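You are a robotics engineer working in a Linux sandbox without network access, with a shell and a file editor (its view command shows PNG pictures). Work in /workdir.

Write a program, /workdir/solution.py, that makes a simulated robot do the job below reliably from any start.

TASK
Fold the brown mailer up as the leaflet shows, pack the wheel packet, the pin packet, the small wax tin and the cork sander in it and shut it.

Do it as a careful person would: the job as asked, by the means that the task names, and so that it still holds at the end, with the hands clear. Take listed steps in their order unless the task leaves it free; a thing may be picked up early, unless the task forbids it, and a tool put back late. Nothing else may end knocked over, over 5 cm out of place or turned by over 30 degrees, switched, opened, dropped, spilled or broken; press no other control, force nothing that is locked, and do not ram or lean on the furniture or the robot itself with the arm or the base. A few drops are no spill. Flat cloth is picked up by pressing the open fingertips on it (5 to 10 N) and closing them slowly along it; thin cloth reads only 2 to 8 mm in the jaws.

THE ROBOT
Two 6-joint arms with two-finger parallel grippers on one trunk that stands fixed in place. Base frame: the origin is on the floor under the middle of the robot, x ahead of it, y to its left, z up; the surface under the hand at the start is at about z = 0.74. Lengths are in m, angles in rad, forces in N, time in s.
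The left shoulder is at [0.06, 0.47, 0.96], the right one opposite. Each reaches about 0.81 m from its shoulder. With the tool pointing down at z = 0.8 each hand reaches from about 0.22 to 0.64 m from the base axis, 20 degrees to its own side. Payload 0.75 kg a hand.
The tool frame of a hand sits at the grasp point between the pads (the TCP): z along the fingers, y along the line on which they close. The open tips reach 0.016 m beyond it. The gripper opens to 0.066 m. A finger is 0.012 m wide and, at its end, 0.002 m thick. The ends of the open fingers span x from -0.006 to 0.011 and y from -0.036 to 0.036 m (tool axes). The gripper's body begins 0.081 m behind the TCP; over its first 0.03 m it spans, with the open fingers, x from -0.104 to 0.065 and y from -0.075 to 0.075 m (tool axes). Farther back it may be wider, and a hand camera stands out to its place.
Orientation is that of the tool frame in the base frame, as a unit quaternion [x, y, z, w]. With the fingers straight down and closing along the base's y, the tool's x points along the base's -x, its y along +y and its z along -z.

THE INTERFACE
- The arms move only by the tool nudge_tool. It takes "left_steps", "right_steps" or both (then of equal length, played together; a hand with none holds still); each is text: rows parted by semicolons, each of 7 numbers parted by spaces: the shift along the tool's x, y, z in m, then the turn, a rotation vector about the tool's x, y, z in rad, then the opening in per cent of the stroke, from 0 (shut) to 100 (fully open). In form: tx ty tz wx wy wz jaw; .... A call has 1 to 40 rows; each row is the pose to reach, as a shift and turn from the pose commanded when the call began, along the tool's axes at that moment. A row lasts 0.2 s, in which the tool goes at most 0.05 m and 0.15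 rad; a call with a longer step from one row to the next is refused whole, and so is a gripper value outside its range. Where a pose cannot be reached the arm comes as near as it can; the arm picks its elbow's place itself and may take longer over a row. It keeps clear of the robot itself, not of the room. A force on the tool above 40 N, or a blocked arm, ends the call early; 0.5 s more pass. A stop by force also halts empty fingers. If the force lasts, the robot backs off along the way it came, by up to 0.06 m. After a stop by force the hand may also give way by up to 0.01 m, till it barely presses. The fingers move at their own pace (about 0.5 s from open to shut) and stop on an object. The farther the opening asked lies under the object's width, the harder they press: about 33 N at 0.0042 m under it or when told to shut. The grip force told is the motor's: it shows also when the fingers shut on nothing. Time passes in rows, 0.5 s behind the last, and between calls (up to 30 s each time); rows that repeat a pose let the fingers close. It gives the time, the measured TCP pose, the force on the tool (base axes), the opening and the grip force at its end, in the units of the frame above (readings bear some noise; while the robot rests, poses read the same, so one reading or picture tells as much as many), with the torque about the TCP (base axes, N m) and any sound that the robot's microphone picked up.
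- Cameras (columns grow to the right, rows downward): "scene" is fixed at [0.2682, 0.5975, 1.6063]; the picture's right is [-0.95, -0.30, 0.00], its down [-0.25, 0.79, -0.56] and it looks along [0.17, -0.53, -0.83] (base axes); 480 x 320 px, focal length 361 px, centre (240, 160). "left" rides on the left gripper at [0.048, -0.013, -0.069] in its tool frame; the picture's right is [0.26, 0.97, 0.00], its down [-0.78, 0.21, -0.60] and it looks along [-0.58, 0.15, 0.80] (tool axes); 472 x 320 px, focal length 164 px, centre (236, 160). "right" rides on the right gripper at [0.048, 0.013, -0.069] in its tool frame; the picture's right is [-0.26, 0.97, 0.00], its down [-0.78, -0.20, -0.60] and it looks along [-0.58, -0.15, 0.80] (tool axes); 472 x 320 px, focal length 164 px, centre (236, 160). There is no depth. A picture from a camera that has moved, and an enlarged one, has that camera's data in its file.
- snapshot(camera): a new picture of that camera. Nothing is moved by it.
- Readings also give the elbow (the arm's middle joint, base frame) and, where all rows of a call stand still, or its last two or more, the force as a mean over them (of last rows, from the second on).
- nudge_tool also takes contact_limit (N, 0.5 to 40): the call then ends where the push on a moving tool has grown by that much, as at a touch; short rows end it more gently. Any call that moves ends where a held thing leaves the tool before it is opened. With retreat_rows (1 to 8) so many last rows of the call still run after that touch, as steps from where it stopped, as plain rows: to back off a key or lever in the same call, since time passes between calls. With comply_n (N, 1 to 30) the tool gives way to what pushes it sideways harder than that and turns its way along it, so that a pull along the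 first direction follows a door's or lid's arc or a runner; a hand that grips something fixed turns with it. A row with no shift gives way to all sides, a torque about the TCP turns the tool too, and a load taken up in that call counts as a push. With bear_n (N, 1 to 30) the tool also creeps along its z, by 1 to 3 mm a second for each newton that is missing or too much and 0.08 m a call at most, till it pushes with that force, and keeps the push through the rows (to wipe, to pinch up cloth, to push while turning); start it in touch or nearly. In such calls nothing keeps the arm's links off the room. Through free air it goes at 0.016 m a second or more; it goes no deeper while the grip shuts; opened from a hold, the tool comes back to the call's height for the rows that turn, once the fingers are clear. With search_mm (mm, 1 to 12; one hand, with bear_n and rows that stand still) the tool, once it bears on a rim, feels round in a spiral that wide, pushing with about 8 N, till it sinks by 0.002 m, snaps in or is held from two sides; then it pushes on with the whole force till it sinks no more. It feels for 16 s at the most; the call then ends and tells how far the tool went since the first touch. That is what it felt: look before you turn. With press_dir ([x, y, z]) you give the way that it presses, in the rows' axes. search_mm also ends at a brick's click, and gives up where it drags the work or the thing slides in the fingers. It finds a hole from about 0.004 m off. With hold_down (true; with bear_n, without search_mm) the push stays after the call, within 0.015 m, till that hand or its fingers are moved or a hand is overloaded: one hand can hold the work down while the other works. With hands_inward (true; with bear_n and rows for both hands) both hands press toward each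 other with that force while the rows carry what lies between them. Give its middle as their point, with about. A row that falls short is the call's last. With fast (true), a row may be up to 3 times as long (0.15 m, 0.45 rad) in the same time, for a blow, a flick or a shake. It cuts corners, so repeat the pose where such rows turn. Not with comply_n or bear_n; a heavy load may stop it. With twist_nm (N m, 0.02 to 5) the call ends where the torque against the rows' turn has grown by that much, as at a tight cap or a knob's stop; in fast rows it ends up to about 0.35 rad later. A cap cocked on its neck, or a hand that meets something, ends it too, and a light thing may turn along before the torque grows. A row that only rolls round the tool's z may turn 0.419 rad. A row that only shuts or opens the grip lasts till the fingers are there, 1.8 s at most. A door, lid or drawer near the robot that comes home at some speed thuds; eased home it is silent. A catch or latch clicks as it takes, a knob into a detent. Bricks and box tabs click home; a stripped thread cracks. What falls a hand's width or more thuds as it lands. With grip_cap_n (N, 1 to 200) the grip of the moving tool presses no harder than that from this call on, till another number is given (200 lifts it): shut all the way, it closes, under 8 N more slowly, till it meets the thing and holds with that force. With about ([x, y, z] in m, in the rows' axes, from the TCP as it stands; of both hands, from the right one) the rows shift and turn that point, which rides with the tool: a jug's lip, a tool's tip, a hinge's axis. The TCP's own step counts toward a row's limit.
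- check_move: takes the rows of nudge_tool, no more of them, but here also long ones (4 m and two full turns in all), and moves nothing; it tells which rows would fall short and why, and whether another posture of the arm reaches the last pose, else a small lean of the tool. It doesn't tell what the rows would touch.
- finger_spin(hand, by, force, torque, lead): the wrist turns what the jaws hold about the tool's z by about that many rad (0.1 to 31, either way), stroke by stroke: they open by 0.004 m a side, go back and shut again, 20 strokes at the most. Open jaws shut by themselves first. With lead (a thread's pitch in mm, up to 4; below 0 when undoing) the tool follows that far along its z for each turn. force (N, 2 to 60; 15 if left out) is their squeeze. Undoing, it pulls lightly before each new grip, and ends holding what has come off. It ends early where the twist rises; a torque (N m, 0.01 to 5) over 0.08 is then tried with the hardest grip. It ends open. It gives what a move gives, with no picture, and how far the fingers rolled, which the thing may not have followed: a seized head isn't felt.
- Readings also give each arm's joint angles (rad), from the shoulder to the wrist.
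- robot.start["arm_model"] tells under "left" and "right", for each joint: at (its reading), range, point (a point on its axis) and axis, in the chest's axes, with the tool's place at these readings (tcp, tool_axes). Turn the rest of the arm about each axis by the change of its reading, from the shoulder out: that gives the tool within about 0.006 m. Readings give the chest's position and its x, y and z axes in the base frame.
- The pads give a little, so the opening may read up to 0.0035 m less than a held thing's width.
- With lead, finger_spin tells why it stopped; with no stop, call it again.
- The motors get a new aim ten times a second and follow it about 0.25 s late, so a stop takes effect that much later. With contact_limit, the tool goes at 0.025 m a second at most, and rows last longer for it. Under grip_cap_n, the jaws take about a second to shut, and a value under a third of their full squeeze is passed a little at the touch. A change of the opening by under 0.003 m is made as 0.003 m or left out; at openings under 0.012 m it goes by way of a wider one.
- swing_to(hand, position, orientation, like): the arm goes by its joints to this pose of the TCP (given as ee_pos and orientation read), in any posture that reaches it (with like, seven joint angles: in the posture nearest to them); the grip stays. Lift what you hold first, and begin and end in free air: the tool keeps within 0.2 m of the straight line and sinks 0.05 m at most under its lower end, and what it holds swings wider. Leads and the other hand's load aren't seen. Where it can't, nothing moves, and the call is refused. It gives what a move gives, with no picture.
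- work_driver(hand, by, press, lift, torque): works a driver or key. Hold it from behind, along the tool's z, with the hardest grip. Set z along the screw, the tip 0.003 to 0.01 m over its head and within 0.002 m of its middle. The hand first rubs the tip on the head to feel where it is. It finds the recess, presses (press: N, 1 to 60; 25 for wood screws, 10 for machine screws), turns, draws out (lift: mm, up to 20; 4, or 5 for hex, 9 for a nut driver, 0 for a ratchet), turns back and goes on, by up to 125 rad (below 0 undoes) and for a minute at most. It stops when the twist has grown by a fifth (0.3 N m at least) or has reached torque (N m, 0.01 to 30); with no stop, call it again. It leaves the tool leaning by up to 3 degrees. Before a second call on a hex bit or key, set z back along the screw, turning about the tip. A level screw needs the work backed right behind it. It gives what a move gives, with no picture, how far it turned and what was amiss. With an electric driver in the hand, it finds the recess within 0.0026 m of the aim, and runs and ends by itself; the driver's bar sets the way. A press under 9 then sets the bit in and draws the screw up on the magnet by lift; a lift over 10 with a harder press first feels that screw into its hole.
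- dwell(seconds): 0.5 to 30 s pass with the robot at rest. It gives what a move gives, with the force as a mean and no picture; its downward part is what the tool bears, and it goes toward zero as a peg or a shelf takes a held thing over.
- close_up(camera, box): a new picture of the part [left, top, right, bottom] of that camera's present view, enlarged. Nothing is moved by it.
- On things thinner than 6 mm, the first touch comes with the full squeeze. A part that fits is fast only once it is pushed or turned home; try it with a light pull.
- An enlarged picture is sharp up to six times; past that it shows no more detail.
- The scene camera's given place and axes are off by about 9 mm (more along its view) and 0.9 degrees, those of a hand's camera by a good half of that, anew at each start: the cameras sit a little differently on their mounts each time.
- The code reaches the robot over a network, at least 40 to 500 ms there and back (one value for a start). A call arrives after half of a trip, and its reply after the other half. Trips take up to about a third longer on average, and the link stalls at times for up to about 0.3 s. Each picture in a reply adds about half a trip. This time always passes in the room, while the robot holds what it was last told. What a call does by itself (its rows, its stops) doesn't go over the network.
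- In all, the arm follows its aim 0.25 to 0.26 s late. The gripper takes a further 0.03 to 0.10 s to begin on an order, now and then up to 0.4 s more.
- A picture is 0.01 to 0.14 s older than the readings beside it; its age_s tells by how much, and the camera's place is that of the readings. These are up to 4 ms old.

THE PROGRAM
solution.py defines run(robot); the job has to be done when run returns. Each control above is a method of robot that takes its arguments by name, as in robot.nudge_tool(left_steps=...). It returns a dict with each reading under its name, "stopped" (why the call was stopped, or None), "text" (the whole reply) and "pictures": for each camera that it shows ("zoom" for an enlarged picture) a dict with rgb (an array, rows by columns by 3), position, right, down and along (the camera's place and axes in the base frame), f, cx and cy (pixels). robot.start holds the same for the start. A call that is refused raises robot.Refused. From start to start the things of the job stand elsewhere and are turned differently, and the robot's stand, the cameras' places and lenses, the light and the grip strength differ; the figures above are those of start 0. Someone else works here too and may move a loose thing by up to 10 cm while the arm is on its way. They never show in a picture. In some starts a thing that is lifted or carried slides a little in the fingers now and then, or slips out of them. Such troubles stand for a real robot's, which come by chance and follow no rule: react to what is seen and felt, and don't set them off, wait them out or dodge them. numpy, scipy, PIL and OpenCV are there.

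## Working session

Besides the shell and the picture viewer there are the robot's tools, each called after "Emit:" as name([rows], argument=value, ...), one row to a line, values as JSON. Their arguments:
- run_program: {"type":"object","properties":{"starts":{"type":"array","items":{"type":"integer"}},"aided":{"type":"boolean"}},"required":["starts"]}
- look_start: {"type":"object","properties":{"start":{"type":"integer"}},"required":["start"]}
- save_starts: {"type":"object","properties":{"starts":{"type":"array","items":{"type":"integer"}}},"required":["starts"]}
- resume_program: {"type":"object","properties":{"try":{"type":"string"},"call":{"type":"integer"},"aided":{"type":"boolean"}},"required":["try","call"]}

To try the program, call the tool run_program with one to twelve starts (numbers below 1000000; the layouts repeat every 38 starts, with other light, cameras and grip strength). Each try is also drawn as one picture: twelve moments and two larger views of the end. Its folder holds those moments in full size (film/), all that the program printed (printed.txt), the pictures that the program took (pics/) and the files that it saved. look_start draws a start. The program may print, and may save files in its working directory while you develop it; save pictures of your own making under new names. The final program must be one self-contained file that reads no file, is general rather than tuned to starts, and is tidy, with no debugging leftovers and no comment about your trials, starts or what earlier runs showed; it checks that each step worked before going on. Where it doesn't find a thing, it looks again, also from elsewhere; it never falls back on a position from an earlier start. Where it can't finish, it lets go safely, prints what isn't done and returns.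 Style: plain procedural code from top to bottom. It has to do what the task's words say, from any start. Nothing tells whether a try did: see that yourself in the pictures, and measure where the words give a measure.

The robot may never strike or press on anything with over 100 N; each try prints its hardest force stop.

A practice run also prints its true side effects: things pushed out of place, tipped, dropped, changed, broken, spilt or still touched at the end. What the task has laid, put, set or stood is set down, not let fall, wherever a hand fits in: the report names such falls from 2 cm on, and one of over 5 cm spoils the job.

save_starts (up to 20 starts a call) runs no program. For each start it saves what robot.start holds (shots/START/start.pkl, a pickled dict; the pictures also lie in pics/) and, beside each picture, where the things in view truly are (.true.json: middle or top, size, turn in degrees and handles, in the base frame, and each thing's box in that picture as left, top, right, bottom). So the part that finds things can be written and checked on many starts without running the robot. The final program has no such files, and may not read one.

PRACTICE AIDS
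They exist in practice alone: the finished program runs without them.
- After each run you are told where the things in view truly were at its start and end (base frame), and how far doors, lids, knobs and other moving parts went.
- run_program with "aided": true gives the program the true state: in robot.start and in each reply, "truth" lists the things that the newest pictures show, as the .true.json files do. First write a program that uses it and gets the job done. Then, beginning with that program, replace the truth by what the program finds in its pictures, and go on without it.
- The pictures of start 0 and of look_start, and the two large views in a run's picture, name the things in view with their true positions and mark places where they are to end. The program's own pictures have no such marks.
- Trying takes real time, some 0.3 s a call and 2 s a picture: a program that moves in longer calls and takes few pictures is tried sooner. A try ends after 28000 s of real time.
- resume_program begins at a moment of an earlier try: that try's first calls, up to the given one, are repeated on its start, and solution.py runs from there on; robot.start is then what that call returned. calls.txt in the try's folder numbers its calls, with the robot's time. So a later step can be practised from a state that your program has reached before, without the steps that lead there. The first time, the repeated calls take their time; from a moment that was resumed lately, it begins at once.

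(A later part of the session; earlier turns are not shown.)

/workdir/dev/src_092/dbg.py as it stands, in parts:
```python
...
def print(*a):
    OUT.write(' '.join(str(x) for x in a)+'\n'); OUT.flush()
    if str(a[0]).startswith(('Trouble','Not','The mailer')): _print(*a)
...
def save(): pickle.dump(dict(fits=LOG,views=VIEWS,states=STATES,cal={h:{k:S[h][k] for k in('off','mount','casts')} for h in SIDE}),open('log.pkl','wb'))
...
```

```bash
cd /workdir && cat src/main.py && cat src/arm.py
```

```text
# ---------------------------------------------------------------- the job

def draw_back(h):
    if room(h, S[h]['q'], S[h]['jaw'], surroundings(h)) < 0.02:
        grip(h, min(66, S[h]['gap'] * 1000 + 12))
        away(h, UP * 0.02 - aim(h)[1][:, 2] * 0.05)


def free_hands():
    """Let go of the card and take both hands out of the way."""
    for h in SIDE:
        for move in (settle, draw_back, park):
            try:
                move(h)
            except Trouble as trouble:
                print('While drawing the %s hand back: %s' % (h, trouble))


def steps():
    """The job in its order. A station is a place and heading of the mailer at which both arms reach what they need."""
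    first, second, packing, last = (0.41, 0.31, -124), (0.39, 0.24, 75), (0.39, 0.34, 75), (0.40, 0.23, -88)
    x = np.clip(BOX['x'] - 0.03, 0.31, 0.39)  # drawn no nearer to the leaflet than it lay
    return [('slide the blank into place', slide_blank, x),
            ('raise the back wall', raise_wall, 'back', (x, 0.32, -88), (0.40, 0.31, -100)),
            ('raise the front wall', raise_wall, 'front', (0.40, 0.31, -112), (0.40, 0.31, -112)),
            ('fold the left ears in', fold_ears, -1),
            ('raise the left outer wall', start_side, -1, first),
            ('roll the left inner wall over', finish_side, -1, first),
            ('turn the mailer round', move_mailer, -1, (0.43, 0.30, 145), second),
            ('fold the right ears in', fold_ears, 1),
            ('raise the right outer wall', start_side, 1, second),
            ('roll the right inner wall over', finish_side, 1, second),
            ('make room beside the mailer', move_mailer, 1, packing),
            *[('pack the ' + name, pack, name) for name in SPOTS],
            ('bring the mailer back', move_mailer, 1, second),
            ('fold the right wing', fold_wing, 1),
            ('turn the mailer back', move_mailer, -1, (0.43, 0.28, -10), last),
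            ('fold the left wing', fold_wing, -1),
            ('fold the flap', crease_flap),
            ('shut the lid', shut_lid)]


def attempt(step, *args):
    """Do a step; after trouble, draw back, look again and go on from what is found."""
    for again in range(5):
        try:
            if again:
                look(*CREASES)
            step(*args)
            return True
        except Trouble as trouble:
            print('Trouble:', trouble)
            free_hands()
    return False


def run(robot):
    """Do the steps in turn; the first that can't be done ends the job."""
    begin(robot)
    try:
        calibrate()
    except Trouble as trouble:
        print('Nothing is done:', trouble)
        return
    job = steps()
    while job and attempt(*job[0][1:]):
        job.pop(0)
    free_hands()
    print('Not done: ' + '; '.join(step[0] for step in job) if job else 'The mailer is folded, packed and shut.')
def note_readings(reply):
    """Keep each arm's pose, joint angles, force and finger gap."""
    for h in SIDE:
        if h + '_ee_pos' in reply:
            a = S[h]
            a['p'] = np.array(reply[h + '_ee_pos'])
            a['R'] = Rot.from_quat(reply[h + '_orientation']).as_matrix()
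            a['q'] = np.delete(reply[h + '_joint angles'], 2)
            a['q'][:3] += np.linalg.lstsq(jacobian(h, a['q'])[:3, :3], a['p'] - pose_of(h, a['q'])[0], rcond=0.05)[0]
            a['f'] = np.array(reply.get(h + '_mean force', reply[h + '_ft_force']))
            a['gap'] = reply[h + '_finger_gap']
    return reply


def call(name, **args):
    """Use one of the robot's controls, and count the clicks that it hears."""
    try:
        reply = getattr(S['robot'], name)(**args)
    except S['robot'].Refused as refusal:
        raise Trouble('%s was refused: %s' % (name, refusal))
    S['clicks'] += sum(row.count('click') for row in reply['text'].split('\n') if row.startswith('heard'))
    return note_readings(reply)


def tip_pose(h, q):
    """Where the fingertips truly are at these joint readings."""
    p, R = pose_of(h, q + S[h]['off'])
    return p + R @ TIP, R


def tip(h):
    return tip_pose(h, S[h]['q'])[0]


def finger(h, way):
    """The tip of the finger that lies toward this way."""
    P, R = tip_pose(h, S[h]['q'])
    return P + R[:, 1] * np.sign(R[:, 1] @ way) * S[h]['gap'] / 2


def aim(h):
    return tip_pose(h, S[h]['want'])


def reading_for(h, P, R):
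    q = joints(h, P - R @ TIP, R)
    return None if q is None else q - S[h]['off']


def easy(h, P, R):
    """Whether the arm takes this pose well inside its joints' ranges."""
    q = reading_for(h, P, R)
    if q is None:
        return False
    return q[1] < 1.15 and 0.4 < q[2] < 2.68 and abs(q[3]) < 2.7 and 0.3 < q[4] < 2.1 and abs(q[5]) < 2.9


def handy(h, P, z, y):
    """Tool axes along z and y, turned the way round that twists the wrist less."""
    ways = [frame(z, y), frame(z, -y)]
    twists = [reading_for(h, P, R) for R in ways]
    return ways[int(np.argmin([9 if q is None else abs(q[5]) for q in twists]))]


def lag(h, q, way):
    """How far the command must lead each joint as it moves this way (-1 to 1) against its friction."""
    load, trim = weight(q), S[h]['trim']
    friction = np.array([0.003, 0.003 + 0.019 * load, 0.007, 0.003, 0.005, 0.003])
    sag = np.array([0, 0.026 * load, 0.004, 0, 0, 0])
    return way * friction - sag + np.where(way > 0, trim[0], trim[1]) * np.abs(way)


def settle(h):
    """Command the pose that the arm reads, so that the command is known again."""
    a = S[h]
    a['cmd'], a['want'], a['pressing'] = (a['p'], a['R']), a['q'].copy(), False
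    call('swing_to', hand=h, position=a['p'].tolist(), orientation=Rot.from_matrix(a['R']).as_quat().tolist())


def spaced(p, R, points, step, turn):
    """The way from a pose straight through points, each (place, axes, opening in mm), in steps of at most this size."""
    steps = []
    for p1, R1, jaw in points:
        w = turn_of(R.T @ R1)
        n = max(1, int(np.ceil(max(np.linalg.norm(p1 - p) / step, np.linalg.norm(w) / turn) - 1e-6)))
        steps += [(p + (p1 - p) * k / n, R @ rotv(w * k / n), jaw) for k in range(1, n + 1)]
        p, R = p1, R1
    return steps


def line(h, points, step=0.03, turn=0.1):
    """Joint rows that take the fingertips straight through the points."""
    rows = [(reading_for(h, P, R), jaw) for P, R, jaw in spaced(*aim(h), points, step, turn)]
    if any(q is None for q, _ in rows):
        raise Trouble('the %s arm cannot reach %s' % (h, np.round(points[-1][0], 3)))
    return rows


def sweep(h, q0, q1):
    """Joint angles on the way from q0 to q1, all turning evenly."""
    n = int(max(np.abs(q1 - q0).max() / 0.1, np.abs((q1 - q0)[[1, 2, 4]].sum()) / 0.1,
                np.linalg.norm(pose_of(h, q1)[0] - pose_of(h, q0)[0]) / 0.035)) + 1
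    return stages([q0, q1], n)


def percent(jaw):
    return np.clip(jaw / 10 / STROKE, 0, 100)


def play(h, rows, holding=False, learn=False, push=0, **options):
    """Play joint rows, each (angles, opening in mm), leading the joints by their lag and by a push in N.

    Where the robot stops because a thing leaves the fingers, go on; or give False, if it was to be held.
    With learn, the miss at the end trims the lag for later moves.
    """
    a = S[h]
    start, last, steps, stops = a['q'], a['q'], [], 0
    for q, jaw in rows:
        a['way'], last = np.clip(a['way'] + (q - last) / 0.0015, -1, 1), q
        steps.append((*pose_of(h, q + lag(h, q, a['way']) - (jacobian(h, q)[2] * push / STIFF if push else 0)), jaw))
    while steps:
        (p0, R0), steps = a['cmd'], spaced(*a['cmd'], steps, 0.048, 0.145)
        turns = [turn_of(R0.T @ R) for _, R, _ in steps[:40]]
        n = next((k for k, w in enumerate(turns) if np.linalg.norm(w) > 2.8), len(turns))
        numbers = [[*(R0.T @ (p - p0)), *w, percent(jaw)] for (p, _, jaw), w in zip(steps[:n], turns)]
        text = ';'.join(' '.join('%.6f' % x for x in row) for row in numbers)
        a['cmd'], a['jaw'] = steps[n - 1][:2], steps[n - 1][2]
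        reply = call('nudge_tool', **{h + '_steps': text}, **options)
        if reply['stopped'] or 'out of reach' in reply['text']:
            settle(h)
            stops += 1
            if 'left the tool' not in str(reply['stopped']) or stops > 12:
                raise Trouble(reply['stopped'] or 'a move of the %s arm fell short' % h)
            if holding:
                return False
            n = min(int(re.search(r'row (\d+)', reply['stopped'])[1]), len(steps) - 1)
        steps = steps[n:]
    a['want'] = rows[-1][0]
    if learn:
        moved = (np.abs(a['way']) > 0.99) & ((a['q'] - start) * a['way'] > 0.004)
        miss = np.clip(a['want'] - a['q'], -0.01, 0.01) * moved
        a['trim'] += 0.6 * np.array([miss * (a['way'] > 0), miss * (a['way'] < 0)])
    return True


def follow(h, points, step=0.03, turn=0.1, **options):
    return play(h, line(h, points, step, turn), **options)


def go(h, P, R=None, jaw=None, **options):
    follow(h, [(P, aim(h)[1] if R is None else R, S[h]['jaw'] if jaw is None else jaw)], **options)


def away(h, shift):
    """Draw the hand off from what it touches."""
    go(h, aim(h)[0] + shift, step=0.015)
    if S[h]['pressing']:
        settle(h)


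def bear(h, points, force, **options):
    """Follow the points while pushing straight down with this force."""
    S[h]['pressing'] = True
    return follow(h, points, holding=True, bear_n=force, press_dir=(S[h]['cmd'][1].T @ -UP).tolist(), **options)


def press(h, force, points=None, **options):
    """As bear, by default on the spot, with the command leading each soft joint so that the fingers don't drag."""
    points = points or [(*aim(h), S[h]['jaw'])] * 7
    follow(h, points[:1] * 2, push=0.8 * force)
    bear(h, points, force, push=0.8 * force, **options)


def land(h, P, force=4):
    """Lower the fingertips onto whatever lies at P until they press lightly."""
    go(h, P + UP * 0.018, step=0.015, learn=True)
    go(h, P + UP * 0.006, step=0.006, learn=True)
    free = S[h]['f'][2]
    for z in np.arange(0.0045, -0.017, -0.0015):
        go(h, P + UP * z)
        if S[h]['f'][2] - free > force:
            return
    raise Trouble('the %s hand felt nothing where the mailer should be' % h)


def grip(h, jaw, force=200):
    """Move only the fingers; gives the gap in mm at which they come to rest."""
    S[h]['jaw'] = jaw
    for _ in range(4):
        gap = S[h]['gap']
        call('nudge_tool', **{h + '_steps': '0 0 0 0 0 0 %.1f' % percent(jaw)}, grip_cap_n=force)
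        if abs(S[h]['gap'] - gap) < 0.001 or abs(S[h]['gap'] - jaw / 1000) < 0.001:
            break
    return S[h]['gap'] * 1000


def begin(robot):
    """Set up what is known of each arm; off and mount are the errors of its joints' readings and of its camera."""
    S.update(robot=robot, clicks=0, edge=0.1)
    for h in SIDE:
        S[h] = dict(off=np.zeros(6), mount=np.zeros(6), way=np.zeros(6), trim=np.zeros((2, 6)), casts=[])
    note_readings(robot.start)
    for h in SIDE:
        a, picture = S[h], robot.start['pictures'][h]
        a['lens'] = a['R'].T @ (picture['position'] - a['p'])
        a['ray'] = a['R'].T @ unit(picture['along'] - 0.36 * picture['down'])  # passes just clear of the fingers
    call('dwell', seconds=0.5)
    for h in SIDE:
        settle(h)
        S[h]['jaw'] = S[h]['gap'] * 1000
```

```bash
cd /workdir && python3 - <<'E'
import glob
for d in sorted(glob.glob('runs/092_start*')):
    L=[l.split() for l in open(d+'/calls.txt')]
    idx=[(L[i][0],L[i][1]) for i in range(4,len(L)-1) if L[i][3]=='swing_to' and L[i+1][3]=='swing_to']
    print(d[-4:],len(L),L[-1][1],idx)
E
ls runs/092_start1040/pics | grep left.png | tr '\n' ' '
```

```text
1036 1221 2409.4 []
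1037 1186 2084.7 []
1038 1181 2104.2 []
1039 1199 2476.9 []
1040 1199 2446.1 [('106', '230.3')]
1041 1226 2386.7 []
1042 1142 2451.2 []
1043 1176 2454.0 []
1044 1127 2385.3 []
1045 1140 2107.5 []
1046 1176 2446.9 []
1047 1160 2171.9 []
000_left.png 009_left.png 014_left.png 018_left.png 023_left.png 027_left.png 031_left.png 035_left.png 039_left.png 043_left.png 048_left.png 094_left.png 098_left.png 1017_left.png 1020_left.png 1023_left.png 1026_left.png 1029_left.png 1040_left.png 1043_left.png 1046_left.png 1049_left.png 1052_left.png 1055_left.png 1058_left.png 1071_left.png 1074_left.png 1092_left.png 1095_left.png 1107_left.png 1110_left.png 1122_left.png 1125_left.png 1131_left.png 1134_left.png 1149_left.png 114_left.png 1152_left.png 1167_left.png 1170_left.png 117_left.png 1182_left.png 1185_left.png 1195_left.png 1198_left.png 1211_left.png 1214_left.png 1228_left.png 1232_left.png 1249_left.png 1252_left.png 1261_left.png 1264_left.png 140_left.png 143_left.png 147_left.png 176_left.png 180_left.png 207_left.png 210_left.png 237_left.png 241_left.png 257_left.png 260_left.png 287_left.png 291_left.png 317_left.png 320_left.png 348_left.png 351_left.png 366_left.png 369_left.png 395_left.png 399_left.png 414_left.png 417_left.png 429_left.png 432_left.png 444_left.png 447_left.png 453_left.png 456_left.png 473_left.png 476_left.png 493_left.png 496_left.png 531_left.png 534_left.png 552_left.png 555_left.png 561_left.png 564_left.png 578_left.png 581_left.png 595_left.png 599_left.png 609_left.png 612_left.png 624_left.png 627_left.png 633_left.png 636_left.png 653_left.png 656_left.png 667_left.png 670_left.png 692_left.png 695_left.png 712_left.png 715_left.png 721_left.png 725_left.png 738_left.png 741_left.png 782_left.png 785_left.png 788_left.png 791_left.png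 794_left.png 805_left.png 808_left.png 812_left.png 815_left.png 818_left.png 858_left.png 862_left.png 865_left.png 868_left.png 871_left.png 882_left.png 885_left.png 889_left.png 892_left.png 895_left.png 938_left.png 941_left.png 944_left.png 947_left.png 950_left.png 962_left.png 965_left.png 968_left.png 971_left.png 974_left.png 
```

```bash
cd /workdir && cat src/work.py
```

```text
# ---------------------------------------------------------------- handling the card

def named(panel, su):
    """The panel on the side su: -1 is the mailer's left, 1 its right."""
    return panel + ('R' if su > 0 else 'L')


def on_panel(panel, at, angles, off=0):
    """The point off mm beyond a panel's outer face."""
    M, t = fold(angles)[panel]
    return W(*(M @ [*at, -off] + t))


def panel_pose(hold, angles, jaw=0):
    """The fingers on both faces of a panel; hold is its name, a place and a heading on it, and the hand's way round."""
    panel, at, heading, sign = hold
    M = fold(angles)[panel][0]
    return on_panel(panel, at, angles, -CARD / 2), frame(D(*(M @ unit([*heading, 0]))), sign * D(*M[:, 2])), jaw


def toward(azimuth, tilt, su):
    """Tool axes, camera on top, for fingers tilted toward an azimuth (0 inward from the side su, 90 toward the lid)."""
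    way = D(-su * np.cos(np.radians(azimuth)), np.sin(np.radians(azimuth)), 0)
    return frame(leaning(way, tilt), np.cross(way, UP))


def approach(pose, out, rise=0.04):
    """Bring the left hand to a pose, the last stretch straight from out."""
    P, R, jaw = pose
    travel('left', P + out + UP * rise, R, jaw)
    for share, step in ((1, 0.015), (0.45, 0.008), (0, 0.008)):
        go('left', P + out * share, step=step, learn=True)
    if np.linalg.norm(P - tip('left')) > 0.0015:
        go('left', P)


def pinch(thickness):
    if abs(grip('left', 0) - thickness) > 0.6 * thickness:
        raise Trouble('the fingers missed the card')


def lead(points):
    """Lead the card that the left hand grips."""
    if not follow('left', points, holding=True):
        raise Trouble('the card slipped from the fingers')


def let_go(jaw, back=0.05):
    grip('left', jaw)
    away('left', -aim('left')[1][:, 2] * back)


def carry(x, y, yaw, **options):
    """Move the left hand so that the mailer slides with it to this place and heading."""
    (P, R), start = aim('left'), W(0, 0, 0)
    shift, turn = [x, y, TABLE] - start, (yaw - BOX['yaw'] + 180) % 360 - 180
    points = [(start + shift * s + yawed(turn * s) @ (P - start), yawed(turn * s) @ R, S['left']['jaw'])
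              for s in np.arange(1, 9) / 8]
    held = follow('left', points, 0.01, 0.05, holding=True, **options)
    turn = np.degrees(turn_of(aim('left')[1] @ R.T)[2])
    BOX['x'], BOX['y'], _ = aim('left')[0] + yawed(turn) @ (start - P)
    BOX['yaw'] += turn
    if not held:
        raise Trouble('the mailer slipped from the fingers')


def stands_at(x, y, yaw, near=0.015, degrees=6):
    return np.hypot(BOX['x'] - x, BOX['y'] - y) < near and abs((BOX['yaw'] - yaw + 180) % 360 - 180) < degrees


def hold_down(su, at=(84, -14), jaw=50, loose=()):
    """Pin the side su with the right hand's open fingertips: on its finished wall, or where it lies flat."""
    if S['right']['pressing'] and S['hold'] == (su, at):
        return
    lift_off('right')
    S['hold'] = su, at
    if BOX[named('outer', su)] > 45:
        P, R = W(su * at[0], at[1], 60), toward(0, 45, su)
    else:
        P, jaw = W(su * 188, 0, CARD), 66
        out = P - shoulder('right')
        R = frame(leaning(out, np.interp(np.hypot(*out[:2]), [0.55, 0.64, 0.72], [5, 28, 47])), np.cross(UP, out))
    travel('left', W(-su * 130, -60, 170), aim('left')[1], S['left']['jaw'])
    travel('right', P + UP * 0.06 + D(su * 0.03, 0, 0), R, jaw)
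    land('right', P)
    press('right', 20 if jaw == 66 else 16, hold_down=True)
    look(*loose, su=-su)


# ---------------------------------------------------------------- front and back walls

def slide_blank(x):
    """Draw the flat blank, by its far ends in turn, aside to where the left arm has room round it, and then square."""
    last = None
    for tries in range(7):
        if stands_at(x, 0.33, -86, 0.03, 10 + 3 * tries):
            return
        spots = [W(u, v, CARD) for u, v in ((-186, 0), (-102, 168), (186, 0))]
        last = np.argmin([abs(np.hypot(*(P - shoulder('left'))[:2]) - 0.38) + (P[0] < 0.275) + 0.15 * (k == last)
                          for k, P in enumerate(spots)])
        P = spots[last]
        travel('left', P + UP * 0.05, handy('left', P, -UP, D(0, 1, 0)), 66)
        land('left', P)
        S['left']['pressing'] = True
        carry(x, 0.33, BOX['yaw'] if BOX['y'] < 0.27 else -86, bear_n=6 + tries)
        away('left', UP * 0.06)
        look()
    raise Trouble('the blank would not slide into place')


def pinch_roll(ear, sv, failures):
    """Raise a flat ear a little: one fingertip presses behind its crease, the other takes its edge, the hand rolls."""
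    roll, squeeze, give = (34, 5 + failures % 3, 7) if BOX[ear] < 8 else (40, 3 + failures % 3, 10)
    inward, pivot = D(1, 0, 0), W(-81.8, sv * 80, CARD)
    R = handy('left', pivot, -UP, inward)

    def pose(angle, jaw=66):
        M = rotv(D(0, np.radians(angle), 0))
        return pivot - M @ inward * STROKE / 2, M @ R, jaw

    def heights(angle, force):
        bear('left', [pose(angle)] * 3, force)
        return finger('left', -inward)[2], finger('left', inward)[2]

    P, tilted, _ = pose(-5)
    travel('left', P + UP * 0.06, tilted, 66)
    grip('left', 66, squeeze)
    land('left', P + UP * 0.003)
    pivot += aim('left')[0] - P
    table, angle = heights(-5, 12)[0], 0.5
    outer, inner = heights(angle, 12)
    step = inner - table
    if step > 0.0015:
        for _ in range(4):
            miss = outer - inner + step - 0.0007 + 0.0003 * (failures % 2)  # the outer fingertip is to skim the table
            if abs(miss) < 0.00025:
                break
            angle -= np.clip(0.8 * np.degrees(miss / STROKE), -1.5, 1.5)
            outer, inner = heights(angle, 14)
        gap = grip('left', 43.6, squeeze)
        if gap > 47:
            bear('left', [pose(angle + (roll - angle) * (k / 36) ** 1.6, gap - give) for k in range(1, 37)], 10)
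            BOX[ear] += 12
            away('left', UP * 0.008)
            grip('left', 66)
            P, level, _ = pose(5)
            go('left', P + UP * 0.04, level, step=0.006)
    away('left', UP * 0.03)


def take_ear(hold, angles, jaw, slope):
    """Grip the ear by its faces, coming in level (slope 0) to get under it, or along it (slope 1)."""
    P, R, _ = panel_pose(hold, angles)
    P[2] = max(P[2], TABLE + 0.009 + jaw / 2000 * abs(R[2, 1]))  # the lower finger must not skim the table
    approach((P, R, jaw), -unit(R[:, 2] * [1, 1, slope]) * 0.037, 0.05)
    pinch(CARD)


def bend(hold, wall, path):
    """Lead the gripped ear through pairs of angles, its wall's and its own."""
    for a, b in zip(path, path[1:]):
        steps = stages([a, b], int(np.abs(np.subtract(a, b)).max() / 4) + 1)
        lead([panel_pose(hold, {wall: w, hold[0]: e}) for w, e in steps])
        BOX[wall], BOX[hold[0]] = b


def crease_ear(wall, ear, sv, station):
    """Take the raised ear by its faces, set the blank straight by it, and crease it well."""
    hold, level = (ear, (-118, sv * 82), (1, 0), -1), BOX[wall]
    take_ear(hold, {wall: level, ear: 42}, 40, 0)
    carry(*station)
    bend(hold, wall, [(level, 42), (level, 118), (level, 62)])
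    let_go(24)
    BOX[ear] = 57


def lift_wall(wall, ear, sv, station):
    """Lever the wall up by its ear, and far enough over that it stays upright."""
    start = BOX[wall], BOX[ear]
    lever = 97 if BOX[wall] < 45 else 102  # a deep grip to raise it, a long lever to bend it
    hold = ear, (-104, sv * lever), (0.85, -sv * 0.53), sv
    take_ear(hold, BOX, 24, 1)
    path = [pair for pair in ((10, 46), (28, 31), (50, 14), (90, 0)) if pair[0] > start[0] + 5]
    bend(hold, wall, [start] + path[:-1])
    carry(*station)
    bend(hold, wall, [(BOX[wall], BOX[ear]), (90, 0), (125, -25), (145, -50)])
    P, R, _ = panel_pose(hold, {wall: 155, ear: -58})
    for k, force in enumerate((16, 22, 24)):  # dragged the way that the wall folds, the table's friction helps
        bear('left', [(P + D(0, -sv * 0.001 * (8 * k + i), 0), R, 0) for i in range(8)], force)
    settle('left')
    BOX['x'], BOX['y'], _ = W(0, -sv * 16, 0)
    bend(hold, wall, [(145, -50), (125, -25), (97, 0)])
    let_go(24, 0.07)
    BOX[wall] = 83


def raise_wall(wall, flat_station, half_station):
    """Stand the front or back wall up by its left ear, which is first pinched up and creased."""
    sv, ear = (1, 'earB') if wall == 'back' else (-1, 'earF')
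    enough, failures = 87, 0
    for _ in range(20):
        if BOX[wall] > enough:
            return
        if BOX[ear + 'L'] + 0.8 * BOX[wall] > 47 or BOX[wall] > 45:
            lift_wall(wall, ear + 'L', sv, half_station)
            enough -= 2.5
            look(wall, ear + 'L', ear + 'R')
            continue
        before = BOX[ear + 'L']
        if before > 21:
            crease_ear(wall, ear + 'L', sv, flat_station)
        else:
            pinch_roll(ear + 'L', sv, failures)
        look(ear + 'L')
        failures = 0 if BOX[ear + 'L'] > before + 5 else failures + 1
    raise Trouble('the %s wall would not stand' % wall)


# ---------------------------------------------------------------- ears and side walls

def back_ear_pose(su, angle):
    """The shut fingertips behind the back ear."""
    ear = named('earB', su)
    P = on_panel(ear, (su * 130, 72), {'back': BOX['back'], ear: angle}, 4.5)
    return P, toward(np.interp(angle, [70, 160], [0, 65]), np.interp(angle, [30, 90], [44, 38]), su), 0


def front_ear_pose(su, angle):
    """One fingertip outside the front wall, the other outside its ear."""
    ear = named('earF', su)
    angles, off = {'front': BOX['front'], ear: angle}, 9 * np.cos(np.radians(angle / 2))
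    a = on_panel('front', (su * np.interp(angle, [60, 115], [75, 51]), -86), angles, 1.4 * off)
    b = on_panel(ear, (su * 128, -86), angles, off)
    R = frame(leaning(D(0, 1, 0), np.interp(angle, [0, 120], [12, 0])), b - a)
    return (a + b) / 2, R, np.linalg.norm(a - b) * 1000


def fold_ears(su):
    """Bend both ears of a side far in, so that they spring back square."""
    back, front = named('earB', su), named('earF', su)
    for ear in (back, front):  # one that is still out may show only its edge, so it is out till it is seen in
        BOX[ear] = min(BOX[ear], 0)
    for _ in range(9):
        hold_down(-su, loose=(back, front))
        if BOX[back] <= 72:
            start = min(BOX[back], 0) - 15
            approach(back_ear_pose(su, start), D(su * 0.05, -0.05 * np.tan(np.radians(start)), 0.04))
            follow('left', [back_ear_pose(su, e) for e in [*np.arange(start, 166, 5), *range(150, 69, -10)]])
            away('left', -aim('left')[1][:, 2] * 0.07)
        elif BOX[front] <= 72:
            start = min(BOX[front], 0) - 5
            approach(front_ear_pose(su, start), D(0, -0.012, 0), 0.06)
            follow('left', [front_ear_pose(su, e) for e in [*np.arange(start, 167, 4), *range(150, 69, -10)]])
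            away('left', UP * 0.07)
        else:
            return
        look(back, front, su=su)
    raise Trouble('the ears would not stay in')


def tipped_pose(su, wall, angle, drop=0):
    """The grip on the front wall while the mailer is tipped over its crease on the side su."""
    P, R, _ = panel_pose(('front', (-su * 30, -100), (su * 0.64, 0.77), 1), {'front': wall})
    M, pivot = rotv(D(0, su * np.radians(angle), 0)), W(su * 93.3, 0, CARD / 2)
    return pivot + M @ (P - pivot) - UP * drop, M @ R, 0


def start_side(su, station):
    """Tip the mailer onto its side, so that the table creases the outer wall and a finger gets under it."""
    outer = named('outer', su)
    for _ in range(4):
        if BOX[outer] > 20 and stands_at(*station):
            return
        park('right')
        look(su=su)
        wall = BOX['front']
        P, R, _ = tipped_pose(su, wall, 0)
        approach((P, R, 40), -R[:, 2] * 0.04)
        pinch(CARD)
        if BOX[outer] <= 20:
            lead([tipped_pose(su, wall, e, 0.002 * min(1, e / 20)) for e in range(4, 81, 4)])
            BOX[outer] = 35
            lead([tipped_pose(su, wall, e) for e in range(76, -1, -4)])
        lead([tipped_pose(su, 91, 0)])
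        carry(*station)
        let_go(26)
        look(outer, su=su)
    raise Trouble('the outer wall would not rise')


def set_upright(su):
    """Bring the back wall upright by its ear, so that the ear lies low enough for the side wall to roll over it."""
    hold = named('earB', su), (su * 118, 97), (-su * 0.55, -0.83), -su
    P, R, _ = panel_pose(hold, BOX)
    approach((P, R, 30), -R[:, 2] * 0.04)
    pinch(CARD)
    bend(hold, 'back', [(BOX['back'], BOX[hold[0]]), (96, 88), (90, 88)])
    let_go(24)


WRAP = [  # outer wall, top strip, inner wall; the hand's lean toward the front; its place on the inner wall
    (11, 0, 0, 15, 25, 42), (50, 2, 2, 18, 28, 42), (75, 4, 4, 22, 32, 42), (90, 14, 12, 26, 36, 42),
    (90, 45, 12, 32, 40, 42), (90, 65, 12, 38, 42, 42), (90, 90, 15, 42, 42, 40), (90, 90, 45, 45, 42, 38)]


def astride(su, inner_tip, tilt, lean, gap, jaw):
    """The hand over the side wall with its inner fingertip at a place of the mailer's frame."""
    tilt, lean = np.radians([tilt, lean])
    y, z = np.array([-su * np.cos(tilt), 0, np.sin(tilt)]), np.array([-su * np.sin(tilt), np.tan(lean), -np.cos(tilt)])
    return W(*(inner_tip - y * gap / 2)), frame(D(*z), D(*y) * -su), jaw


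def wrap_pose(su, outer, top, inner, lean, v, r):
    """One fingertip on the inner wall, the other finger behind the outer wall."""
    side = [named(panel, su) for panel in ('outer', 'top', 'inner')]
    curl = max(0, BOX[side[1]] + BOX[side[2]] - 12 - top - inner)  # left by an earlier roll
    outer = max(outer, BOX[side[0]] - 15)
    tilt = np.interp(outer + top + inner + curl, [83, 116, 147, 167, 195, 225], [48, 46, 40, 32, 18, 2])
    M, t = fold(dict(zip(side, (outer, top, inner + curl))))[side[2]]
    b = M @ [su * (158 + r), v, 0] + t
    span = (96 + 58 * np.cos(np.radians(outer)) - su * b[0]) / np.cos(np.radians(tilt))
    gap = np.clip(span + np.interp(inner, [12, 55], [10, 0]), 12, 66)
    return astride(su, b, tilt, lean, gap, gap)


def squeeze_pose(su, tilt, lean, z, spare):
    """The fingers on both faces of the double wall, spare mm wider than it."""
    shut = 9 + max(0, (60 - z) * np.tan(np.radians(-tilt - 7.5)))
    return astride(su, np.array([su * 85.5, 42, z]), tilt, lean, shut - spare, shut + spare)


def roll_side(su):
    """Raise the outer wall and roll the inner wall over the ears."""
    approach(wrap_pose(su, *WRAP[0]), D(su * 0.035, 0, 0.007), 0.06)
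    follow('left', [wrap_pose(su, *row) for row in stages(WRAP, 5)])
    BOX.update({named('outer', su): 90, named('top', su): 80, named('inner', su): 100})


def squeeze_side(su):
    """Squeeze the double wall shut, so tilted that the inner finger lifts the tabs over the base; then rock it down."""
    clicks = S['clicks']
    follow('left', [squeeze_pose(su, -11, 45, 25, 15)], 0.004, 0.04)
    grip('left', S['left']['jaw'], 20)
    follow('left', [squeeze_pose(su, -11, 45, 25 + (15 - spare) / 4, spare) for spare in range(14, -5, -1)])
    grip('left', 0, 20)
    rock = [(*squeeze_pose(su, tilt, 50 + tilt / 2, 28, 0)[:2], 0) for tilt in range(-11, 4)]
    follow('left', rock)
    for k, push in enumerate((12, 18, 18, 22, 22, 24, 24)):  # rocking inward, the inner finger draws its wall down
        press('left', push, rock[::-1] if k % 2 == 0 else rock)
        if S['clicks'] > clicks:
            break
    grip('left', 24)
    away('left', UP * 0.07 - aim('left')[1][:, 2] * 0.03)


def press_tabs(su, v):
    """Press on top of the side wall with the shut fingertips."""
    P = W(su * 89, v, 62)
    travel('left', P + UP * 0.05, handy('left', P, leaning(D(0, 1, 0), 5 + max(0, v + 30)), D(0, 1, 0)), 0)
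    land('left', P)
    for force in (12, 22):
        press('left', force)
    away('left', UP * 0.06)


def finish_side(su, station):
    """Roll the side wall over and press it until both tabs have clicked into the base."""
    outer, inner = named('outer', su), named('inner', su)
    clicks = S.setdefault(named('clicks', su), S['clicks'])
    for tries in range(8):
        if S['clicks'] >= clicks + 2:
            break
        if tries:
            look(outer, inner, su=su)
        if BOX[outer] <= 75 and not stands_at(*station, 0.025, 9):
            start_side(su, station)
        hold_down(-su)
        if BOX[outer] <= 75:
            if BOX['back'] < 86:
                set_upright(su)
            roll_side(su)
            squeeze_side(su)
        elif tries % 3:
            press_tabs(su, 25 * (tries % 3) - 55)
        else:
            approach(squeeze_pose(su, 0, 45, 28, 40), UP * 0.05, 0.02)
            squeeze_side(su)
    else:
        raise Trouble('the tabs would not click home')
    LOCKED.update(['front', 'back'], [named(panel, su) for panel in ('outer', 'top', 'inner', 'earF', 'earB')])
    BOX.update(dict.fromkeys(LOCKED, 89.5))
    look(su=su)
    hold_down(-su)
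    press_tabs(su, -30)
    look(su=su)


def move_mailer(su, *stations):
    """Slide the mailer through the stations by its finished wall on the side su."""
    for _ in range(4):
        if stands_at(*stations[-1]):
            return
        park('right')
        look(su=su)
        approach((W(su * 90, -18, 34), frame(leaning(D(0, 1, 0), 6), D(1, 0, 0)), 36), UP * 0.04)
        pinch(9)
        for station in stations:
            if station is stations[-1] or not stands_at(*stations[-1], 1, 100):
                carry(*station)
        grip('left', 36)
        away('left', UP * 0.07)
        look(su=su)
    raise Trouble('the mailer would not slide into place')
```

```bash
cd /workdir && sed -n 44,120p runs/092_start1040/calls.txt | awk '{printf "%s:%s:%s ", $1,$2,substr($4,1,2)}'; python3 - <<'E'
from PIL import Image
d='/workdir/runs/092_start1040/'
fs=[d+'pics/098_left.png',d+'pics/114_left.png',d+'film/03_217s.png',d+'film/04_343s.png']
im=Image.new('RGB',(960,660))
for k,f in enumerate(fs):
    a=Image.open(f).convert('RGB'); a.thumbnail((480,330)); im.paste(a,((k%2)*480,(k//2)*330))
im.save('/tmp/v.png')
E
```

```text
44:110.4:dw 45:110.7:sn 46:114.3:nu 47:115.5:dw 48:115.8:sn 49:119.2:nu 50:120.5:dw 51:120.8:sn 52:128.1:nu 53:134.2:nu 54:135.4:dw 55:135.7:sn 56:139.0:nu 57:140.3:dw 58:140.6:sn 59:148.5:nu 60:150.9:nu 61:157.4:nu 62:158.8:nu 63:160.1:nu 64:161.1:nu 65:162.0:nu 66:163.1:nu 67:164.1:nu 68:165.1:nu 69:169.1:nu 70:170.7:nu 71:171.8:sw 72:175.6:nu 73:176.9:dw 74:177.2:sn 75:181.5:nu 76:182.8:dw 77:183.1:sn 78:187.0:nu 79:188.4:nu 80:189.6:nu 81:190.6:nu 82:191.6:nu 83:192.6:nu 84:193.6:nu 85:194.6:nu 86:198.6:nu 87:200.2:nu 88:201.2:sw 89:204.7:nu 90:206.0:dw 91:206.3:sn 92:210.5:nu 93:211.8:dw 94:212.1:sn 95:217.0:nu 96:218.0:nu 97:219.4:nu 98:220.5:nu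 99:221.6:nu 100:222.6:nu 101:223.7:nu 102:224.7:nu 103:226.1:nu 104:227.5:nu 105:229.2:nu 106:230.3:sw 107:231.3:sw 108:232.2:nu 109:234.1:nu 110:236.3:nu 111:237.4:sw 112:241.1:nu 113:242.4:dw 114:242.7:sn 115:247.1:nu 116:248.3:dw 117:248.6:sn 118:260.3:nu 119:261.6:dw 120:261.9:sn 
```

View /tmp/v.png

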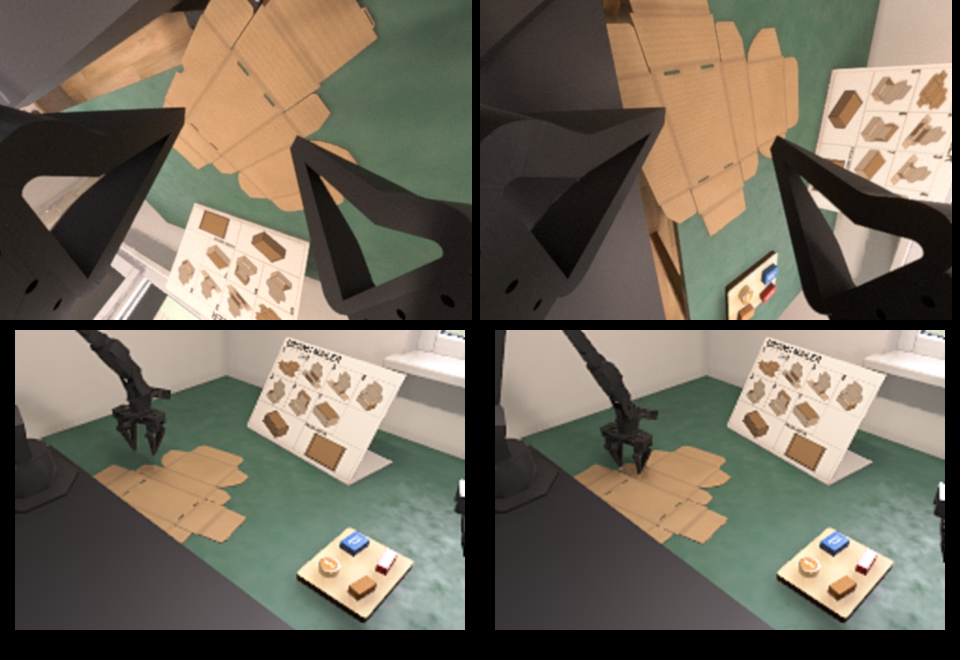

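Emit:
run_program(starts=[1048,1049,1050,1051,1052,1053,1054,1055,1056,1057,1058,1059])

```text
start 1048: the program ran to its end; ended at 2380 s after 1166 calls; force stops 0; side effects: none; picture: runs/093_start1048/film.png
truly, at the start (base frame, m): brown mailer middle [0.406, 0.216, 0.741], turned -93.0 degrees; wheel packet middle [0.517, -0.18, 0.765], turned -59.0 degrees; brown mailer inside top [0.41, 0.215, 0.743], turned -93.0 degrees; pin packet middle [0.458, -0.221, 0.765], turned -46.0 degrees; small wax tin middle [0.46, -0.105, 0.765], turned -143.0 degrees; cork sander middle [0.403, -0.148, 0.765], turned -65.0 degrees; brown mailer right front ear middle [0.315, 0.106, 0.741], turned to -0.0 degrees (shut 90.0, open 0.0); brown mailer right outer wall middle [0.398, 0.093, 0.741], turned to -0.0 degrees (shut 90.0, open 0.0); brown mailer right wall top middle [0.396, 0.061, 0.741], turned to 0.0 degrees (shut 90.0, open 0.0); brown mailer right inner wall middle [0.395, 0.029, 0.741], turned to 0.0 degrees (shut 90.0, open 0.0); brown mailer front wall middle [0.32, 0.221, 0.741], turned to 0.0 degrees (shut 90.0, open 0.0); brown mailer right back ear middle [0.483, 0.096, 0.741], turned to 0.0 degrees (shut 90.0, open 0.0); brown mailer back wall middle [0.491, 0.211, 0.741], turned to -0.0 degrees (shut 90.0, open 0.0); goods board middle [0.461, -0.162, 0.748], turned -143.0 degrees; brown mailer left front ear middle [0.328, 0.335, 0.741], turned to -0.0 degrees (shut 90.0, open 0.0); brown mailer right lid wing middle [0.57, 0.102, 0.741], turned to 0.0 degrees (shut 90.0, open 0.0)
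truly, at the end (base frame, m): goods board middle [0.461, -0.162, 0.748], turned -143.0 degrees; brown mailer left wall top middle [0.404, 0.32, 0.799], turned to 92.5 degrees (shut 90.0, open 0.0); brown mailer left outer wall middle [0.403, 0.323, 0.771], turned to 89.5 degrees (shut 90.0, open 0.0); brown mailer left inner wall middle [0.404, 0.316, 0.771], turned to 86.8 degrees (shut 90.0, open 0.0); brown mailer left lid wing middle [0.405, 0.311, 0.776], turned to 90.7 degrees (shut 90.0, open 0.0); brown mailer lid middle [0.412, 0.23, 0.797], turned to 91.3 degrees (shut 90.0, open 0.0); brown mailer front wall middle [0.355, 0.225, 0.77], turned to 89.3 degrees (shut 90.0, open 0.0); brown mailer tuck flap middle [0.358, 0.225, 0.769], turned to 88.2 degrees (shut 90.0, open 0.0); brown mailer back wall middle [0.467, 0.235, 0.771], turned to 91.1 degrees (shut 90.0, open 0.0)
truly, parts that move: brown mailer right front ear turns from 90 (shut) to 0 (open) degrees: -0 at the start, -56.1 to 121.4 on the way, 89.5 at the end; brown mailer right outer wall turns from 90 (shut) to 0 (open) degrees: -0 at the start, -2.4 to 90.4 on the way, 89.5 at the end; brown mailer right wall top turns from 90 (shut) to 0 (open) degrees: 0 at the start, -0.7 to 99 on the way, 93.7 at the end; brown mailer right inner wall turns from 90 (shut) to 0 (open) degrees: 0 at the start, 0 to 110.5 on the way, 85.6 at the end; brown mailer front wall turns from 90 (shut) to 0 (open) degrees: 0 at the start, -0.3 to 155.8 on the way, 89.3 at the end; brown mailer right back ear turns from 90 (shut) to 0 (open) degrees: 0 at the start, -23.7 to 157.4 on the way, 89.5 at the end; brown mailer back wall turns from 90 (shut) to 0 (open) degrees: -0 at the start, -0.1 to 154.2 on the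 way, 91.1 at the end; brown mailer left front ear turns from 90 (shut) to 0 (open) degrees: -0 at the start, -56.2 to 150 on the way, 89.5 at the end
The mailer is folded, packed and shut.

start 1049: the program ran to its end; ended at 2173 s after 1191 calls; force stops 0; side effects: none; picture: runs/093_start1049/film.png
truly, at the start (base frame, m): brown mailer middle [0.276, 0.128, 0.741], turned -97.0 degrees; wheel packet middle [0.372, -0.165, 0.765], turned -5.0 degrees; brown mailer inside top [0.28, 0.127, 0.743], turned -97.0 degrees; pin packet middle [0.371, -0.237, 0.765], turned 8.0 degrees; small wax tin middle [0.278, -0.167, 0.765], turned -89.0 degrees; cork sander middle [0.279, -0.239, 0.765], turned -11.0 degrees; brown mailer back wall middle [0.361, 0.117, 0.741], turned to -0.0 degrees (shut 90.0, open 0.0); brown mailer lid middle [0.444, 0.106, 0.741], turned to -0.0 degrees (shut 90.0, open 0.0); brown mailer right back ear middle [0.345, 0.003, 0.741], turned to 0.0 degrees (shut 90.0, open 0.0); brown mailer right outer wall middle [0.26, 0.006, 0.741], turned to -0.0 degrees (shut 90.0, open 0.0); brown mailer left back ear middle [0.374, 0.231, 0.741], turned to 0.0 degrees (shut 90.0, open 0.0); brown mailer right lid wing middle [0.432, 0.004, 0.741], turned to 0.0 degrees (shut 90.0, open 0.0); brown mailer left outer wall middle [0.291, 0.249, 0.741], turned to -0.0 degrees (shut 90.0, open 0.0); brown mailer front wall middle [0.191, 0.139, 0.741], turned to 0.0 degrees (shut 90.0, open 0.0); brown mailer left lid wing middle [0.458, 0.209, 0.741], turned to 0.0 degrees (shut 90.0, open 0.0); brown mailer right wall top middle [0.256, -0.026, 0.741], turned to 0.0 degrees (shut 90.0, open 0.0)
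truly, at the end (base frame, m): goods board middle [0.325, -0.2, 0.748], turned -89.0 degrees; brown mailer left wall top middle [0.41, 0.317, 0.799], turned to 92.8 degrees (shut 90.0, open 0.0); brown mailer left inner wall middle [0.41, 0.313, 0.771], turned to 86.5 degrees (shut 90.0, open 0.0); brown mailer lid middle [0.42, 0.228, 0.797], turned to 91.5 degrees (shut 90.0, open 0.0); brown mailer front wall middle [0.363, 0.221, 0.77], turned to 89.3 degrees (shut 90.0, open 0.0); brown mailer tuck flap middle [0.366, 0.222, 0.769], turned to 88.1 degrees (shut 90.0, open 0.0); brown mailer back wall middle [0.475, 0.234, 0.771], turned to 90.9 degrees (shut 90.0, open 0.0)
truly, parts that move: brown mailer back wall turns from 90 (shut) to 0 (open) degrees: -0 at the start, -0.5 to 153.7 on the way, 90.9 at the end; brown mailer lid turns from 90 (shut) to 0 (open) degrees: -0 at the start, -9.5 to 91.5 on the way, 91.5 at the end; brown mailer right back ear turns from 90 (shut) to 0 (open) degrees: 0 at the start, -21.9 to 162.1 on the way, 89.5 at the end; brown mailer right outer wall turns from 90 (shut) to 0 (open) degrees: -0 at the start, -2.6 to 90.4 on the way, 89.5 at the end; brown mailer left back ear turns from 90 (shut) to 0 (open) degrees: 0 at the start, -53.5 to 144.1 on the way, 89.5 at the end; brown mailer right lid wing turns from 90 (shut) to 0 (open) degrees: 0 at the start, 0 to 155.9 on the way, 89.3 at the end; brown mailer left outer wall turns from 90 (shut) to 0 (open) degrees: -0 at the start, -0 to 90.4 on the way, 89.5 at the end; brown mailer front wall turns from 90 (shut) to 0 (open) degrees: 0 at the start, 0 to 156.3 on the way, 89.3 at the end
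The mailer is folded, packed and shut.

start 1050: the program ran to its end; ended at 2319 s after 1149 calls; force stops 0; side effects: none; picture: runs/093_start1050/film.png
truly, at the start (base frame, m): brown mailer middle [0.345, 0.179, 0.741], turned -66.0 degrees; wheel packet middle [0.423, -0.156, 0.765], turned -6.0 degrees; brown mailer inside top [0.349, 0.18, 0.743], turned -66.0 degrees; pin packet middle [0.421, -0.228, 0.765], turned 7.0 degrees; small wax tin middle [0.329, -0.156, 0.765], turned -90.0 degrees; cork sander middle [0.329, -0.228, 0.765], turned -12.0 degrees; brown mailer back wall middle [0.423, 0.213, 0.741], turned to -0.0 degrees (shut 90.0, open 0.0); brown mailer right outer wall middle [0.395, 0.066, 0.741], turned to -0.0 degrees (shut 90.0, open 0.0); brown mailer right back ear middle [0.469, 0.108, 0.741], turned to 0.0 degrees (shut 90.0, open 0.0); brown mailer front wall middle [0.267, 0.144, 0.741], turned to 0.0 degrees (shut 90.0, open 0.0); brown mailer right wall top middle [0.408, 0.037, 0.741], turned to 0.0 degrees (shut 90.0, open 0.0); brown mailer right front ear middle [0.315, 0.039, 0.741], turned to -0.0 degrees (shut 90.0, open 0.0); brown mailer lid middle [0.5, 0.247, 0.741], turned to -0.0 degrees (shut 90.0, open 0.0); brown mailer right inner wall middle [0.421, 0.008, 0.741], turned to 0.0 degrees (shut 90.0, open 0.0); goods board middle [0.375, -0.19, 0.748], turned -90.0 degrees; brown mailer left outer wall middle [0.296, 0.291, 0.741], turned to -0.0 degrees (shut 90.0, open 0.0)
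truly, at the end (base frame, m): goods board middle [0.375, -0.19, 0.748], turned -90.0 degrees; brown mailer left wall top middle [0.393, 0.323, 0.799], turned to 92.8 degrees (shut 90.0, open 0.0); brown mailer left outer wall middle [0.393, 0.326, 0.771], turned to 89.5 degrees (shut 90.0, open 0.0); brown mailer left inner wall middle [0.394, 0.319, 0.771], turned to 86.5 degrees (shut 90.0, open 0.0); brown mailer lid middle [0.404, 0.233, 0.797], turned to 91.5 degrees (shut 90.0, open 0.0); brown mailer front wall middle [0.347, 0.226, 0.77], turned to 89.3 degrees (shut 90.0, open 0.0); brown mailer back wall middle [0.459, 0.24, 0.771], turned to 90.9 degrees (shut 90.0, open 0.0)
truly, parts that move: brown mailer back wall turns from 90 (shut) to 0 (open) degrees: -0 at the start, -0.5 to 154.1 on the way, 90.9 at the end; brown mailer right outer wall turns from 90 (shut) to 0 (open) degrees: -0 at the start, -3.3 to 90.4 on the way, 89.5 at the end; brown mailer right back ear turns from 90 (shut) to 0 (open) degrees: 0 at the start, -23.3 to 158.2 on the way, 89.5 at the end; brown mailer front wall turns from 90 (shut) to 0 (open) degrees: 0 at the start, 0 to 156.1 on the way, 89.3 at the end; brown mailer right wall top turns from 90 (shut) to 0 (open) degrees: 0 at the start, -0.5 to 99.4 on the way, 94.8 at the end; brown mailer right front ear turns from 90 (shut) to 0 (open) degrees: -0 at the start, -57.2 to 115 on the way, 89.5 at the end; brown mailer lid turns from 90 (shut) to 0 (open) degrees: -0 at the start, -10.7 to 91.5 on the way, 91.5 at the end; brown mailer right inner wall turns from 90 (shut) to 0 (open) degrees: 0 at the start, -0.1 to 110.6 on the way, 84.4 at the end
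The mailer is folded, packed and shut.

start 1051: the program ran to its end; ended at 2151 s after 1124 calls; force stops 0; side effects: none; picture: runs/093_start1051/film.png
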